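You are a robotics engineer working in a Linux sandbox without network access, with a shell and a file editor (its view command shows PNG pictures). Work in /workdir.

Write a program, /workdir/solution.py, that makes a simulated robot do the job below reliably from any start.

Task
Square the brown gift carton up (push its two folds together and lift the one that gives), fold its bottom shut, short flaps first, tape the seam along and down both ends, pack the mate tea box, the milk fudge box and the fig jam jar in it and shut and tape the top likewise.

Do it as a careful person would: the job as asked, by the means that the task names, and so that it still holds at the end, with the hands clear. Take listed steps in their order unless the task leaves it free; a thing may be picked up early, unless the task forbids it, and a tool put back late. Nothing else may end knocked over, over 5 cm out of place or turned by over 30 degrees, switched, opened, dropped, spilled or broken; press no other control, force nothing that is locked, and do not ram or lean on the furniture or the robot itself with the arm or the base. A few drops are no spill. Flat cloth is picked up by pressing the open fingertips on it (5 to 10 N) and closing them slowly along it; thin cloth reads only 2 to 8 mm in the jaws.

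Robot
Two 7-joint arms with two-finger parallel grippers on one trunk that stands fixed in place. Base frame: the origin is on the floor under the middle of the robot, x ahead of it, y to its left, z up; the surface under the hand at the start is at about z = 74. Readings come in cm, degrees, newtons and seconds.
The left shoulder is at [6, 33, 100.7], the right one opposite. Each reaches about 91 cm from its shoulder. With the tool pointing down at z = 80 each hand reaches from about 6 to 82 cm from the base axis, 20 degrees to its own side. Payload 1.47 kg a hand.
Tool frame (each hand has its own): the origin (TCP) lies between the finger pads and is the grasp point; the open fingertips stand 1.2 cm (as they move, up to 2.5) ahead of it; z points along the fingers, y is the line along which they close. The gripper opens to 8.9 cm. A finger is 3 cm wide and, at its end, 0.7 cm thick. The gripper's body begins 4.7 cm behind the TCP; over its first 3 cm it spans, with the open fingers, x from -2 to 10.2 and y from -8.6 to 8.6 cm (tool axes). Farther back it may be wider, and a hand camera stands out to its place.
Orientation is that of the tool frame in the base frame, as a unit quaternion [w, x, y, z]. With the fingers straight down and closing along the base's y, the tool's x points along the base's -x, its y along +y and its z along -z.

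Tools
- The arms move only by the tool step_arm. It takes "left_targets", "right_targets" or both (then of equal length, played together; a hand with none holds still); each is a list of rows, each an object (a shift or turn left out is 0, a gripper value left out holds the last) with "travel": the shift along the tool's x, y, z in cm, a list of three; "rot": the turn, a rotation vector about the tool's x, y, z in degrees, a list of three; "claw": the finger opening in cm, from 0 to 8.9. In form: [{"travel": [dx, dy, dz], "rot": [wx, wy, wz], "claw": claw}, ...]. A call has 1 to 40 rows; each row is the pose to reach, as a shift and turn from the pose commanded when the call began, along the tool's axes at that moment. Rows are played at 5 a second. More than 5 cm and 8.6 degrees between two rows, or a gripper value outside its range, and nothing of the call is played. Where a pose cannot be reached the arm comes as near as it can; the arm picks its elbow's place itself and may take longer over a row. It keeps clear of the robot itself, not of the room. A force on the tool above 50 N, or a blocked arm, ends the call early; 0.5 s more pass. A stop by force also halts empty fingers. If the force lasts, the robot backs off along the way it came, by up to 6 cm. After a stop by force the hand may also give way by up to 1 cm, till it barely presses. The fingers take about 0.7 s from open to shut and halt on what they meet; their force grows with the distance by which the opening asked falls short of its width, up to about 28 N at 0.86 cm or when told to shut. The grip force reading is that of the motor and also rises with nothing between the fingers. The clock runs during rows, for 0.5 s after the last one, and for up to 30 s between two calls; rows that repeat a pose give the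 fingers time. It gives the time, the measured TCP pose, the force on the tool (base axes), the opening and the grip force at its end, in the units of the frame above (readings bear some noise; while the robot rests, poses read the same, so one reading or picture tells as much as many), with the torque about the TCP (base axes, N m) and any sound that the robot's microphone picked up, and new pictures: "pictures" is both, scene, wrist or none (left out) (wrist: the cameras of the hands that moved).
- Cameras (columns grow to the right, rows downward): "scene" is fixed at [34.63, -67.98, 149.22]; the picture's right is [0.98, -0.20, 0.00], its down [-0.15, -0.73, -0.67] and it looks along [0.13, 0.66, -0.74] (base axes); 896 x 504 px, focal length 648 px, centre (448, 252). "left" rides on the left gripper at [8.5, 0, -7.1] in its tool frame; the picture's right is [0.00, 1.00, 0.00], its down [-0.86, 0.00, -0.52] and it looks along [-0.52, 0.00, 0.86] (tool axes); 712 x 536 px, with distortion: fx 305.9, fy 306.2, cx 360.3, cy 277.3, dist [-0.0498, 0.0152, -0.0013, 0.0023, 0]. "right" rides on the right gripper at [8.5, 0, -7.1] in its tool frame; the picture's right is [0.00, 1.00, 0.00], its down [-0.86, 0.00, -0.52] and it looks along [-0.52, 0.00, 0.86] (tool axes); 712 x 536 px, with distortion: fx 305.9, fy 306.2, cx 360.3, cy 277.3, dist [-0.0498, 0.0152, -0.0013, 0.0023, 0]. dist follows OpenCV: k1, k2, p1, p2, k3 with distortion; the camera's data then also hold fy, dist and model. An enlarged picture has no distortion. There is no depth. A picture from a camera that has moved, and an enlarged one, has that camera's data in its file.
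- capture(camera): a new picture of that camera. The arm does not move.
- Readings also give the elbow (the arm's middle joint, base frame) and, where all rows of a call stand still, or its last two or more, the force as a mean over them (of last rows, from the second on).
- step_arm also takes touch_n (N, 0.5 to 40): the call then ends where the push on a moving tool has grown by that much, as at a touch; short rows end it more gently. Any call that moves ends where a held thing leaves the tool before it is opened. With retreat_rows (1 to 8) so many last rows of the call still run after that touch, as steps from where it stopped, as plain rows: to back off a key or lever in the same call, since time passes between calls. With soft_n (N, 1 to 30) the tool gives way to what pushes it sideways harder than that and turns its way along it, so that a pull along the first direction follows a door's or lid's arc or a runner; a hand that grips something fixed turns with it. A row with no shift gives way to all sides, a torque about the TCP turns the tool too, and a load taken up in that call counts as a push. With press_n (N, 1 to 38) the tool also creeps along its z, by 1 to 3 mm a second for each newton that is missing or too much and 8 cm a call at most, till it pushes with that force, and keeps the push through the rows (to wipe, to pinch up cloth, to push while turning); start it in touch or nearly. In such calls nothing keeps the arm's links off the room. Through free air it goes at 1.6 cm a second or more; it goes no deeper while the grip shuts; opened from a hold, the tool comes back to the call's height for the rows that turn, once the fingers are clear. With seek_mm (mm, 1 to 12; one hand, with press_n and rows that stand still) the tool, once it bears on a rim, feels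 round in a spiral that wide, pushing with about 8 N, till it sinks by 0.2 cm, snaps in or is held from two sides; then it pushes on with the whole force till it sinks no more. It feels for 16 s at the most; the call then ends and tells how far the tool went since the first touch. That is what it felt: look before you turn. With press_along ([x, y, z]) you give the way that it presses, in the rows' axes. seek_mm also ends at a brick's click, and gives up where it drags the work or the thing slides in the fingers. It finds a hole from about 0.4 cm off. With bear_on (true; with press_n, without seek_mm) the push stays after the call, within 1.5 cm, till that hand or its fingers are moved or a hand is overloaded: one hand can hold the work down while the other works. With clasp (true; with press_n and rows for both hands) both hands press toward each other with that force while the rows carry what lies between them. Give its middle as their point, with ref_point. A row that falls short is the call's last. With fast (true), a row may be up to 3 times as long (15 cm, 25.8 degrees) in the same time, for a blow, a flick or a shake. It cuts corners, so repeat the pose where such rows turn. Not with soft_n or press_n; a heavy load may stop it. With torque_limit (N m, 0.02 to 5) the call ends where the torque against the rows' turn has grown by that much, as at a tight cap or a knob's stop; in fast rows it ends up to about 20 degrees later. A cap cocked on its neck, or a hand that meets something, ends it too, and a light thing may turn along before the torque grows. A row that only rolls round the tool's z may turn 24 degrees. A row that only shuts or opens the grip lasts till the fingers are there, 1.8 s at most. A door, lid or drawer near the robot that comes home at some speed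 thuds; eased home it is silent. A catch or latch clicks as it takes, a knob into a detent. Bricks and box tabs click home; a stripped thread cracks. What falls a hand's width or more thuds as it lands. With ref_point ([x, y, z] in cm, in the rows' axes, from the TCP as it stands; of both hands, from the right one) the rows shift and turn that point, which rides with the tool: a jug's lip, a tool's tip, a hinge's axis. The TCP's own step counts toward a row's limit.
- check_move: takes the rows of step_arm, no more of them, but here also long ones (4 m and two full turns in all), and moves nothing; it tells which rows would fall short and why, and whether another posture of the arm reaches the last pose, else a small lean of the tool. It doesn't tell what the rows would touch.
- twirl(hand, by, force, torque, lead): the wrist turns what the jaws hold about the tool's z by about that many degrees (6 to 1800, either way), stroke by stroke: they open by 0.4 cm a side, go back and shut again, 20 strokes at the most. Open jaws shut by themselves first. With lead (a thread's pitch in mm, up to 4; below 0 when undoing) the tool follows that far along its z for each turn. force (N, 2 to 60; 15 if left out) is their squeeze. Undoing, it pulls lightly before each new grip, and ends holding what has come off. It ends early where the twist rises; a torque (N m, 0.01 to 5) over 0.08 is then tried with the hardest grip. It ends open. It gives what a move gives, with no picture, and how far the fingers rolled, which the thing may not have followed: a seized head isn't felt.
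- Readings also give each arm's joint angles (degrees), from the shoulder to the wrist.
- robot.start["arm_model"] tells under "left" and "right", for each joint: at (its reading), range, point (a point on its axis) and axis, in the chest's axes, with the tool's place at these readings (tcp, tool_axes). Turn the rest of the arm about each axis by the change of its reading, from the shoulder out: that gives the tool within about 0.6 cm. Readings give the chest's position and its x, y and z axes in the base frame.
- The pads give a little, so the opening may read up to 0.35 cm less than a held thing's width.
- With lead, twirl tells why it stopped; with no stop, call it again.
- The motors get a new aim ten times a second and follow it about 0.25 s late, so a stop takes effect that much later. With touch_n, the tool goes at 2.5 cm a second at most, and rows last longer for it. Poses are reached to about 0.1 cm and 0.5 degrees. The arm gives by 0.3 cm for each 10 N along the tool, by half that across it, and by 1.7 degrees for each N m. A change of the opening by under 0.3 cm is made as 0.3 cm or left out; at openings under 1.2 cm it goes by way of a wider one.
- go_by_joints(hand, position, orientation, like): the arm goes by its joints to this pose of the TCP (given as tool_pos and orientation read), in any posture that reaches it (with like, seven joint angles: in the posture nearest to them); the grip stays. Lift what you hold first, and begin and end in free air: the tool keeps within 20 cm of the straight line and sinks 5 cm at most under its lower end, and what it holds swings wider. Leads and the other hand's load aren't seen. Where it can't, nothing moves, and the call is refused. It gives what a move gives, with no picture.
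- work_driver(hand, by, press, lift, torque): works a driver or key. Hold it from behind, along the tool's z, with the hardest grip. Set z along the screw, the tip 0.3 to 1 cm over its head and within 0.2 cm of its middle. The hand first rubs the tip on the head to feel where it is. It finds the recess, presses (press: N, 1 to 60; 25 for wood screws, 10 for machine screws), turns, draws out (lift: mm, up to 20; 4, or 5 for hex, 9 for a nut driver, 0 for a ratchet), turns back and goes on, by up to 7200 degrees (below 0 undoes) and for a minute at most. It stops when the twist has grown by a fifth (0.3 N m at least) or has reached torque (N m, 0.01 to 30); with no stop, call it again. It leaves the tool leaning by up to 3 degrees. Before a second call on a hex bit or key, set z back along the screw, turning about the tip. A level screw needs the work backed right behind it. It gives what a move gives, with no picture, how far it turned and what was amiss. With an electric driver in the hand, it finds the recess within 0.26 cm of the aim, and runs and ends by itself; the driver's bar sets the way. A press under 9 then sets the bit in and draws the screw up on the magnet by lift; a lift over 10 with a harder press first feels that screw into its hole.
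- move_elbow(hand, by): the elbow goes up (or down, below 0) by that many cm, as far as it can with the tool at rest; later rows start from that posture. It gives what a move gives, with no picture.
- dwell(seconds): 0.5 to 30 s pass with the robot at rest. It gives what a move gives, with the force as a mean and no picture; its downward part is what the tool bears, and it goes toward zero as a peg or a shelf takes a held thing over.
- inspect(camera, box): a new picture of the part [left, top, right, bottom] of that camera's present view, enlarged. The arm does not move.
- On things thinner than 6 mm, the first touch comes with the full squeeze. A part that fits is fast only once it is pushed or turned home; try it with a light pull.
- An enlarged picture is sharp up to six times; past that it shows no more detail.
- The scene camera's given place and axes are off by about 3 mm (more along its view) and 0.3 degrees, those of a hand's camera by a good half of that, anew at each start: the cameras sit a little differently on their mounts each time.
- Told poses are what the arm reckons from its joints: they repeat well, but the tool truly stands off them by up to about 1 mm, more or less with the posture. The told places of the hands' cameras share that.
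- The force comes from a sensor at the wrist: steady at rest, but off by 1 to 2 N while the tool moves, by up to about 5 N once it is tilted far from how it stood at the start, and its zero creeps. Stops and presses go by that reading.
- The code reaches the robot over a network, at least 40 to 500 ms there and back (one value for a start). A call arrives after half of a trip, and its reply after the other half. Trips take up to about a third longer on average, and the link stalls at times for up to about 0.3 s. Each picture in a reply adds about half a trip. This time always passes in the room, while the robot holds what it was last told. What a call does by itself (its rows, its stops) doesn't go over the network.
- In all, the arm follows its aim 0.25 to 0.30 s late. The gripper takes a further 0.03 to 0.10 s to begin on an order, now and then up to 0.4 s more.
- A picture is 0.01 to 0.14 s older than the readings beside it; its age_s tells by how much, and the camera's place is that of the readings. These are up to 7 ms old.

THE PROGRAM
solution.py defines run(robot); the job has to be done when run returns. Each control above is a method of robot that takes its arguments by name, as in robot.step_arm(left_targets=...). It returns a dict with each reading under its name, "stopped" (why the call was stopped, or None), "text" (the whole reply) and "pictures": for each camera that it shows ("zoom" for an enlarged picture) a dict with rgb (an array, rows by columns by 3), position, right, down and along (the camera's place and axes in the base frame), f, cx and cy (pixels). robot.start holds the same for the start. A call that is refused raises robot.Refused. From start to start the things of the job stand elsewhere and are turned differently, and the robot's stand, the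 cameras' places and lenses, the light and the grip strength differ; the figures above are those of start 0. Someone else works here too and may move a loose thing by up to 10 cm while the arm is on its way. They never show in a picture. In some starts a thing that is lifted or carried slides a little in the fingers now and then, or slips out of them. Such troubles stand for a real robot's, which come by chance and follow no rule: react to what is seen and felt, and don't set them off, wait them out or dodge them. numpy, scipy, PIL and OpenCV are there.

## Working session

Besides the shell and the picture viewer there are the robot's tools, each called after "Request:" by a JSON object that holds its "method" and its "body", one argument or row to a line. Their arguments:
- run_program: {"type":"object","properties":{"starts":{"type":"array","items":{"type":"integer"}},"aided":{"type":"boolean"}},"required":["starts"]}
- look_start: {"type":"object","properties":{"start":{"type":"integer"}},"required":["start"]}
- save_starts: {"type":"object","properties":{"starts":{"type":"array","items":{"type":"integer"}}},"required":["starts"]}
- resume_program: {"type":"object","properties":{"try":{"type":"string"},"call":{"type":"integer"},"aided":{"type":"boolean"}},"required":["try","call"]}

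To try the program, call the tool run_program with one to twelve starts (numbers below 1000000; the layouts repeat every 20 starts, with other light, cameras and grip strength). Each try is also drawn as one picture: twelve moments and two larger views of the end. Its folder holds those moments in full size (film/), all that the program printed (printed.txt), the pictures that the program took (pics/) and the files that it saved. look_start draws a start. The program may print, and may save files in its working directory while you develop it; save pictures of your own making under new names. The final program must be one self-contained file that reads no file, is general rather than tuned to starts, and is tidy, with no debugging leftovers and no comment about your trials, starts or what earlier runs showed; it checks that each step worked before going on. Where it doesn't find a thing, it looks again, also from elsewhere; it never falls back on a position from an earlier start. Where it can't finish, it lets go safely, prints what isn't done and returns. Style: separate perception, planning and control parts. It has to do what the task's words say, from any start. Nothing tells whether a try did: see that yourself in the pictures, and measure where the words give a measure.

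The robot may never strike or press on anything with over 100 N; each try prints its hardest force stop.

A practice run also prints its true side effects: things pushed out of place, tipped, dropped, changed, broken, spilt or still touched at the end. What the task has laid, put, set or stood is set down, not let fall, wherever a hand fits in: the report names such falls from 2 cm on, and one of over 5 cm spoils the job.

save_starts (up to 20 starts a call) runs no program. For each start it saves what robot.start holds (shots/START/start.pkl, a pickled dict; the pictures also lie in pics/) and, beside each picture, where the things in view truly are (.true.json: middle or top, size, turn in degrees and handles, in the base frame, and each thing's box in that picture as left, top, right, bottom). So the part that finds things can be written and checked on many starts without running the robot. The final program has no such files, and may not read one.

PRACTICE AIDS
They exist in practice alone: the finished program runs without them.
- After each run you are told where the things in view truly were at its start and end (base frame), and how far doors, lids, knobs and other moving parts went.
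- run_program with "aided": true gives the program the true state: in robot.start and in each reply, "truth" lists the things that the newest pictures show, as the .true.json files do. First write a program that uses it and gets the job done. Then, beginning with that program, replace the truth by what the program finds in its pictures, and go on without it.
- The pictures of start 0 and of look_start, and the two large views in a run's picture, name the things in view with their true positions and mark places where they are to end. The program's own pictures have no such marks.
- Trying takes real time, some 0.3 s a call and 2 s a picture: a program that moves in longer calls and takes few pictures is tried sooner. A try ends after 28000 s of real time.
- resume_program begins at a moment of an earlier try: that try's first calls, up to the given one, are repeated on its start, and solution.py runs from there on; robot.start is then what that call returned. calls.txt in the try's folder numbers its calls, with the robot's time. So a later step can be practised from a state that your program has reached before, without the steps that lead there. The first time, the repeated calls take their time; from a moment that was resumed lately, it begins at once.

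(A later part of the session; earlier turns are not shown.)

```bash
cd /workdir && ls runs | tail -30 && wc -l src/*.py dev/*.py
```

```text
036_start3
037_start1
037_start2
037_start3
037_start4
038_start10
038_start14
038_start19
038_start2
038_start3
038_start7
039_start1
039_start10
039_start14
039_start19
040_start0
040_start13
040_start4
040_start6
040_start9
041_start1
041_start10
041_start11
041_start19
041_start2
041_start3
041_start5
041_start6
041_start7
041_start8
   126 src/0_head.py
   292 src/1_see.py
   414 src/2_plan.py
   181 src/3_control.py
   631 src/4_job.py
    93 dev/base.py
    34 dev/caps.py
    14 dev/drop.py
    21 dev/e1.py
    21 dev/e10.py
    24 dev/e2.py
    12 dev/e3.py
     5 dev/e4.py
     5 dev/e5.py
    23 dev/e6.py
     5 dev/e7.py
    15 dev/e8.py
    22 dev/e9.py
     6 dev/ed.py
    32 dev/g1.py
    33 dev/g2.py
    22 dev/g3.py
    55 dev/kin.py
    43 dev/m1.py
    32 dev/m2.py
    32 dev/m3.py
     9 dev/off.py
    44 dev/pics.py
    56 dev/shim.py
   144 dev/steps.py
    21 dev/t1.py
    25 dev/t2.py
    14 dev/t3.py
     4 dev/t4.py
    18 dev/t5.py
    28 dev/t6.py
    27 dev/t7.py
    32 dev/view.py
  2615 total
```

```bash
cd /workdir && cat src/0_head.py src/1_see.py
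```

```text
"""Square up a flat carton, shut and tape its bottom, pack three goods, shut and tape its top.

Parts: geometry, perception (Eyes), planning (poses and postures), control (Rig), the job.
Lengths are in cm, angles in degrees, forces in N, all in the base frame.
"""
from collections import namedtuple
from contextlib import suppress

import cv2
import numpy as np
from scipy.optimize import minimize
from scipy.spatial.transform import Rotation

# ======================================================================================
# Geometry and the sizes of things
# ======================================================================================
X, Y, Z = np.eye(3)
HANDS = ("left", "right")
SIDE = {"left": 1, "right": -1}
TABLE = 74.0
OPEN = 8.9
CAMERA_AT = np.array([8.5, 0.0, -7.1])  # in the tool's axes, as are its right, down and forward
CAMERA_AXES = np.array([[0, 1, 0], [-0.856, 0, -0.517], [-0.517, 0, 0.856]])

LONG, SHORT, WALL, FLAP, BOARD = 24.3, 17.4, 10.1, 8.45, 0.35  # crease to crease
DEPTH = 27.4  # over the open flaps
LYING = (SHORT + BOARD) / 2  # height of the walls' middle: on a long wall,
ON_FLAPS = WALL / 2 + 0.05 + FLAP  # on the open top flaps,
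UPRIGHT = WALL / 2 + 0.25  # and on the shut bottom
CREASE = WALL / 2 + 0.05  # from the walls' middle to a long flap's crease
BOTTOM_UP, TOP_UP = ON_FLAPS + CREASE, UPRIGHT + CREASE  # heights of the end that is up

GOODS = {"tea box": (11.0, 5.0, 4.0), "fudge box": (9.5, 4.8, 3.0), "jam jar": (5.4, 5.4, 6.1)}

# The tape gun's axes: from the handle to the nose, toward the blade, and up as it lies.
GUN_WIDTH = 2.2  # of its handle
GUN_ROLLER = np.array([10.6, -6.0, 0.0])  # from the hub of the roll


class Trouble(Exception):
    """A step did not go as it should."""


class FellShort(Trouble):
    """An arm could not follow its rows in the posture that it had."""


def sin(angle):
    return np.sin(np.radians(angle))


def cos(angle):
    return np.cos(np.radians(angle))


def unit(v):
    return np.asarray(v, float) / np.linalg.norm(v)


def turn(axis, angle):
    return Rotation.from_rotvec(unit(axis) * np.radians(angle)).as_matrix()


def tool_axes(z, x):
    """The tool's orientation with the fingers along z and the camera on the side of x."""
    z = unit(z)
    x = unit(x - z * (x @ z))
    return np.column_stack([x, np.cross(z, x), z])


def sweep(start, end, step):
    """Even steps after start, up to and with end."""
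    return np.linspace(start, end, 2 + int(abs(end - start) / step))[1:]


class Pose(namedtuple("Pose", "p R claw", defaults=[None])):
    """Place and orientation of a TCP, and the opening of its fingers."""

    def moved(self, shift):
        return self._replace(p=self.p + shift)

    def opened(self, claw):
        return self._replace(claw=claw)

    def carrying(self, other):
        """A pose given in this pose's axes, in the base frame."""
        return Pose(self.p + self.R @ other.p, self.R @ other.R)

    def place(self, points):
        """Points given in this pose's axes, in the base frame."""
        return self.p + points @ self.R.T

    def inverse(self):
        return Pose(-self.R.T @ self.p, self.R.T)


class Spot:
    """A place on the table and a heading: `along` is the thing's length, `across` its width."""

    def __init__(self, x, y, yaw):
        self.x, self.y, self.yaw = x, y, yaw
        self.along = np.array([cos(yaw), sin(yaw), 0])
        self.across = np.array([sin(yaw), -cos(yaw), 0])

    def at(self, along=0.0, across=0.0, up=0.0):
        return np.array([self.x, self.y, TABLE + up]) + along * self.along + across * self.across

    def pose(self):
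        """Its axes: along, to the left and up."""
        return Pose(self.at(), turn(Z, self.yaw))

    def distance(self, other):
        return np.hypot(self.x - other.x, self.y - other.y)

    def __repr__(self):  #D
        return "(%.2f %.2f %.1f)" % (self.x, self.y, self.yaw)  #D


# The ways in which the tape gun can rest on the table.
GUN_RESTS = {"flat": Pose(2.9 * Z, np.eye(3)),
             "upside down": Pose(2.95 * Z, turn(Y, -4.4) @ turn(X, 180)),
             "on its roller": Pose(5.9 * Z, turn(Y, -6.8) @ turn(X, 90)),
             **{f"on its roll at {pitch}": Pose(5.3 * Z, turn(Y, pitch) @ turn(X, -90))
                for pitch in (-21, 27, 51, 3)}}
GUN_HOLD = Pose(np.array([-8.7, -2.7, 0.6]), tool_axes(X - Z, X))  # the TCP in the gun's axes
SITE = Spot(46, -18, 90)  # where both arms work on the carton best

# ======================================================================================
# Perception
# ======================================================================================
# Ranges of hue (degrees), saturation and brightness, with the table's grey as 0, 0 and 1.
COLOURS = {
    "card": [(24, 46, 0.2, 0.85, 0.15, 9)],
    "red": [(335, 360, 0.35, 1, 0.25, 9), (0, 12, 0.35, 1, 0.25, 9)],
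    "tape": [(0, 38, 0.48, 0.9, 0.3, 9), (335, 360, 0.48, 1, 0.3, 9)],
    "green": [(75, 185, 0.13, 1, 0.12, 9)],
    "yellow": [(38, 70, 0.18, 1, 1.1, 9), (32.5, 70, 0.5, 1, 0.75, 9)],
    "any": [(0, 360, 0.24, 1, 0.3, 9)],
}
GOOD_MATCH, SURE_MATCH = 0.58, 0.69


class View:
    """A hand camera's picture without its distortion, colour cast and the robot's own parts."""

    def __init__(self, picture, fingers, other_arm):
        K = np.array([[picture["f"], 0, picture["cx"]], [0, picture["fy"], picture["cy"]], [0, 0, 1]])
        self.focal = picture["f"]
        self.position = np.array(picture["position"], float)
        self.matrix = K @ np.array([picture["right"], picture["down"], picture["along"]])
        rgb = cv2.undistort(np.ascontiguousarray(picture["rgb"]), K, np.array(picture["dist"], float))
        rgb = cv2.GaussianBlur(rgb.astype(np.float32), (0, 0), 0.7)
        self.clear = self._unhidden(rgb.shape[:2], fingers, other_arm)
        self.rgb = rgb / self._table_grey(rgb)
        self.hsv = cv2.cvtColor(self.rgb, cv2.COLOR_RGB2HSV)
        self._fields = {}

    def _unhidden(self, size, fingers, other_arm):
        hidden = np.zeros(size, np.uint8)
        hidden[478:] = 1
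        for piece in fingers:
            cv2.fillConvexPoly(hidden, cv2.convexHull(self.project(piece).astype(np.int32)), 1)
        for centre, radius in other_arm:
            depth = self.matrix[2] @ (centre - self.position)
            if depth > 2 * radius:
                u, v = self.project(centre).astype(int)
                stretch = np.linalg.norm(centre - self.position) / depth
                cv2.circle(hidden, (u, v), int(radius * stretch * self.focal / depth), 1, -1)
        return cv2.dilate(hidden, np.ones((9, 9), np.uint8)) == 0

    def _table_grey(self, rgb):
        _, saturation, value = cv2.cvtColor(rgb, cv2.COLOR_RGB2HSV)[::4, ::4].transpose(2, 0, 1)
        plain = self.clear[::4, ::4] & (saturation < 0.22) & (value > 45) & (value < 215)
        return np.median(rgb[::4, ::4][plain], 0) if plain.sum() > 200 else np.float32(120)

    def project(self, points):
        seen = (points - self.position) @ self.matrix.T
        return seen[..., :2] / np.maximum(seen[..., 2:], 1.0)

    def ground(self, pixel, up):
        """Where a pixel's ray is at a height over the table."""
        ray = np.linalg.solve(self.matrix, [pixel[0], pixel[1], 1])
        return self.position + ray * (TABLE + up - self.position[2]) / min(ray[2], -0.05)

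    def mask(self, colour):
        return self.clear & np.any([cv2.inRange(self.hsv, np.float32(r[::2]), np.float32(r[1::2]))
                                    for r in COLOURS[colour]], 0)

    def field(self, colour, blur):
        """Per pixel, blurred: how much has that colour, and how much can be seen."""
        if (colour, blur) not in self._fields:
            layers = np.dstack([self.mask(colour), self.clear]).astype(np.float32)
            self._fields[colour, blur] = cv2.GaussianBlur(layers, (0, 0), blur, borderType=cv2.BORDER_CONSTANT)
        return self._fields[colour, blur]


def sample(image, pixels):
    """An image's values at pixels of any array shape; 0 outside."""
    flat = np.float32(pixels).reshape(1, -1, 2).clip(-9, 9999)
    values = cv2.remap(image, flat, None, cv2.INTER_LINEAR)
    return values.reshape(pixels.shape[:-1] + image.shape[2:])


def finger_pieces(pose, gap):
    """Convex pieces that cover a hand's fingers."""
    elbow = np.interp(gap, [0, 5.5, OPEN], [5.2, 7.6, 8.8])
    outline = [[(0, tip_length(gap)), (0.9, tip_length(gap)), (0, -3), (1.9, -3)],
               [(0, -1.5), (1.7, -1.5), (3.2, -3.6), (elbow - gap / 2, -6.7), (-1, -5)]]
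    return [pose.p + np.array([[x, side * (gap / 2 + y), z] for y, z in piece for x in (-1.6, 1.6)]) @ pose.R.T
            for piece in outline for side in (-1, 1)]


def arm_balls(pose, joints):
    """Balls that cover an arm, from its joints' places and its hand's pose."""
    corners = np.vstack([joints[[1, 3, 4, 6]], pose.p - 14 * pose.R[:, 2]])
    balls = [(a + (b - a) * k, 8) for a, b in zip(corners, corners[1:]) for k in np.linspace(0, 1, 8)]
    hand = [(0, 0, 0, 3.5), (0, 3.5, -1, 3), (0, -3.5, -1, 3), (0, 4, -6, 5), (0, -4, -6, 5),
            (0, 0, -10, 7), (9, 0, -8, 4), (6, 0, -12, 4)]
    return balls + [(pose.p + pose.R @ ball[:3], ball[3]) for ball in hand]


def block(along, left, up):
    return np.array([[a, b, c] for a in along for b in left for c in up], float)


def box(length, width, height):
    return block((-length / 2, length / 2), (-width / 2, width / 2), (0, height))


def disc(radius, *heights):
    return np.array([[radius * cos(a), radius * sin(a), z] for a in range(0, 360, 20) for z in heights])


class Shape(namedtuple("Shape", "name parts")):
    """A thing as the cameras see it: convex parts, each a colour and its corners."""

    def placed(self, pose):
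        return Shape(self.name, [(colour, pose.place(points)) for colour, points in self.parts])


def tube(angle):
    """The carton lying on a long wall, with its end walls risen to an angle."""
    low = block((-LONG / 2 - 0.1, LONG / 2 + 0.1), (-DEPTH / 2, DEPTH / 2), (0, BOARD))
    high = low + [-(SHORT - 0.7 * cos(angle)) * cos(angle), 0, SHORT * sin(angle)]
    return Shape("carton", [("card", np.vstack([low, high]))])


def standing(top, flaps=()):
    """The carton on end: shut at that height, or with its long flaps folded in by two angles."""
    points = box(LONG + BOARD, SHORT + BOARD, top + BOARD / 2)
    for side, angle in zip((1, -1), flaps):
        edge = side * (SHORT / 2 + 0.15 - FLAP * sin(angle))
        points = np.vstack([points, block((-LONG / 2, LONG / 2), (edge,), (top + FLAP * cos(angle),))])
    return Shape("carton", [("card", points)])


ON_ITS_SIDE = Shape("carton", [
    ("card", block((-LONG / 2 - 0.2, LONG / 2 + 0.2), (-UPRIGHT, DEPTH / 2), (0, 2 * LYING)))])
LOOKS = {"tea box": Shape("tea box", [("green", box(*GOODS["tea box"]))]),
         "fudge box": Shape("fudge box", [("yellow", box(*GOODS["fudge box"]))]),
         "jam jar": Shape("jam jar", [("yellow", disc(2.6, 5.7, 6.1))])}
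GUN_HANDLE = block((-18.8, -6.0), (-3.7, -1.5), (-1.5, 1.5))
GUN_HUB = disc(3.7, 2.45)
GUN_TAPE = np.vstack([disc(5.3, -2.4, 2.4), disc(1.2, -2.4, 2.4) + GUN_ROLLER])


def gun_shape(rest):
    """The handle, and the hub, the tape or what the gun's side plate leaves open of the hub."""
    parts = {"flat": [("red", GUN_HUB), ("red", GUN_HANDLE)],
             "upside down": [("red", np.minimum(GUN_HANDLE, [-9, 9, 9])),
                             ("red", np.maximum(-GUN_HUB, [-3.4, 1.4, -9]))]}
    on_edge = [("red", GUN_HANDLE), ("tape", GUN_TAPE)]
    return Shape("tape gun", parts.get(rest, on_edge)).placed(GUN_RESTS[rest])


def outline_contrast(view, colour, points, reach):
    """How well a convex body's outline parts a colour from the rest, and how much of it shows."""
    corners = cv2.convexHull(np.float32(view.project(points)))[:, 0]
    edges = np.roll(corners, -1, 0) - corners
    lengths = np.hypot(*edges.T) + 1e-6
    run = np.r_[0, np.cumsum(lengths)]
    at = (np.arange(72) + 0.5) / 72 * run[-1]
    index = np.searchsorted(run, at) - 1
    forward = edges[index] / lengths[index, None]
    pixels = corners[index] + forward * (at - run[index])[:, None]
    outward = reach * forward[:, ::-1] * [1, -1]
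    inner, outer = sample(view.field(colour, 0.6 * reach), np.array([pixels - outward, pixels + outward]))
    return np.array([inner[:, 0] @ outer[:, 1] - outer[:, 0] @ inner[:, 1], inner[:, 1] @ outer[:, 1]]) / 72


def match(views, shape, reach):
    """The contrast of a shape's outlines in all views, from 0 to 1 where they fit."""
    contrast, seen = np.mean([[outline_contrast(view, *part, reach) for part in shape.parts]
                              for view in views], 0).T
    return np.mean(contrast / (0.9 * np.maximum(seen, 0.25) + 0.1))


def fit(views, shape_at, guess, steps, reaches):
    """Vary the numbers that place a shape till its outlines fit: the numbers, the match."""
    for reach in reaches:
        simplex = guess + np.vstack([np.zeros(len(steps)), np.diag(steps) * reach / 4])
        guess = minimize(lambda x: -match(views, shape_at(x), reach), guess, method="Nelder-Mead",
                         options={"initial_simplex": simplex, "xatol": 0.01 * reach,
                                  "fatol": 1, "maxfev": 250}).x
    return guess, match(views, shape_at(guess), 2 * reaches[-1])


def refine(views, shape, spot, reaches):
    """The place near a spot where a shape fits best, and how well."""
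    best, score = fit(views, lambda x: shape.placed(Spot(*x).pose()),
                      [spot.x, spot.y, spot.yaw], [1, 1, 5], reaches)
    return Spot(*best), score


def search(views, shape, yaws, allowed):
    """Try a shape all over the patches of its colour: the best place that is allowed, its match."""
    colour, points = shape.parts[0]
    middle = points.mean(0)
    size = np.sqrt(np.ptp(points[:, :2], axis=0).prod())
    reach = float(np.clip(0.7 * size, 5, 14))
    trials = []
    for view in views:
        patches = (view.field(colour, 2.0)[..., 0] > 0.5).astype(np.uint8)
        count, labels, stats, centres = cv2.connectedComponentsWithStats(patches)
        for label in range(1, count):
            pixel = np.linalg.norm(view.ground(centres[label], middle[2]) - view.position) / view.focal
            if not 0.3 < stats[label, cv2.CC_STAT_AREA] * (pixel / size) ** 2 < 8:
                continue
            stride = max(2, int(0.3 * size / pixel))
            inside = np.argwhere(labels[::stride, ::stride] == label)[:, ::-1] * stride
            for seed in [centres[label], *inside]:
                x, y, _ = view.ground(seed, middle[2])
                trials += [Spot(*Spot(x, y, yaw).at(-middle[0], middle[1])[:2], yaw) for yaw in yaws]
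    trials = sorted(filter(allowed, trials), key=lambda spot: -match(views, shape.placed(spot.pose()), reach))
    found = [refine(views, shape, spot, (reach, 0.5 * reach, 2.5)) for spot in trials[:6]]
    return max((one for one in found if allowed(one[0])), key=lambda one: one[1], default=(None, 0))


def free_room(views, flat):
    """Bounds of the bare table round the flat carton: near and far x, right and left y."""
    x, y = np.meshgrid(np.arange(18, 85, 0.5), np.arange(-65, 25, 0.5), indexing="ij")
    points = np.dstack([x, y, np.full(x.shape, TABLE)])
    layers = np.array([sample(view.field("any", 1.5), view.project(points)) for view in views])
    seen = layers[..., 1] > 0.9
    offset = points - flat.at(-8.4)
    carton = (np.abs(offset @ flat.along) < 22.5) & (np.abs(offset @ flat.across) < DEPTH / 2 + 2)
    known = seen.any(0) & ~carton
    taken = known & ((layers[..., 0] > 0.5) | ~seen).all(0)
    floor = taken.sum(1) > 0.5 * np.maximum(known.sum(1), 20)
    near = x[floor & (x[:, 0] < flat.x), 0].max(initial=18)
    taken &= x > near + 2
    far = x[taken & (x > flat.x) & (np.abs(y - SITE.y) < 14)].min(initial=85) - 3
    beside = taken & (np.abs(x - np.clip(SITE.x, near + 10, far - 17)) < 14)
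    return near, far, y[beside & (y < flat.y)].max(initial=-65), y[beside & (y > flat.y)].min(initial=25)


def on_table(right, left):
    return lambda spot: 15 < spot.x < 85 and right < spot.y < left


def seam_left(spot):
    """The same place of a two-ended thing, with its length pointing to the left."""
    return Spot(spot.x, spot.y, spot.yaw % 180)


def locate_carton(views, shape, expected):
    """Near where it is expected, else anywhere."""
    spot, score = refine(views, shape, expected, (12, 6, 2.5))
    if score < SURE_MATCH:
        spot, score = max((spot, score), search(views, shape, range(0, 180, 15), on_table(-50, 15)),
                          key=lambda one: one[1])
    return spot, score


def locate_tube(views, expected, angle):
    """The middle of the lying carton's lower wall, the angle of its end walls, and the match."""
    spot, _ = locate_carton(views, tube(angle), expected)
    if not 0 < spot.yaw % 360 < 180:
        spot = Spot(*spot.at(-SHORT * cos(angle))[:2], spot.yaw % 180)
    best, score = fit(views, lambda x: tube(np.clip(x[3], 1, 140)).placed(Spot(*x[:3]).pose()),
                      [spot.x, spot.y, spot.yaw % 360, angle + 1], [1, 1, 3, 5], (12, 6, 2.5, 2.5))
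    return (Spot(*best[:3]), np.clip(best[3], 2, 140)), score


def locate_open(views, expected, top):
    """The carton on end, the angles of its near and far flap, and the match."""
    spot, _ = locate_carton(views, standing(top, (0, 0)), expected)
    best, score = fit(views, lambda x: standing(top, x[3:].clip(-20, 70)).placed(Spot(*x[:3]).pose()),
                      [spot.x, spot.y, spot.yaw % 180, 0, 0], [1, 1, 3, 10, 10], (12, 6, 2.5, 2.5))
    return (Spot(*best[:3]), best[3:].clip(-20, 70)), score


def slid(hold, slide):
    """The hold on the gun after a slide along and across its handle and a turn between the pads."""
    return Pose(hold.p - [slide[0], 0, slide[1]], turn(Y, -slide[2]) @ hold.R)


def gun_seat(views, pose):
    """The gun's slide in the fingers as its hub shows it."""
    def hub(slide):
        gun = pose.carrying(slid(GUN_HOLD, slide).inverse())
        return Shape("hub", [("red", GUN_HUB + slide[3] * Y)]).placed(gun)

    return fit(views, hub, np.zeros(4), [0.3, 0.3, 2, 0.1], (30, 14, 6, 3, 3))


def tape_cover(views, spot, top):
    """For each 2 cm of the right end wall and the seam: how much redder than the card beside it."""
    def redness(cell, across):
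        points = np.array([centre + a * spot.across for centre in cell for a in across])
        rgb = np.vstack([sample(view.rgb, view.project(points))[
            sample(view.field("card", 0.7), view.project(points))[:, 1] > 0.9] for view in views]) + 1e-3
        return np.median(np.log(rgb[:, 0] / rgb[:, 1])) if len(rgb) >= len(across) else np.nan

    wall = [[spot.at(-LONG / 2 - 0.2, 0, top - down + d) for d in (-0.4, 0, 0.4)] for down in (4.6, 3, 1.2)]
    seam = [[spot.at(along + d, 0, top + 0.2) for d in (-0.5, 0, 0.5)] for along in range(-11, 12, 2)]
    strip, beside = (-1.6, -1.2, -0.8, 0.8, 1.2, 1.6), (-5, -4.5, -4, 4, 4.5, 5)
    return np.nan_to_num([redness(cell, strip) - redness(cell, beside) for cell in wall + seam]) / 0.12
```

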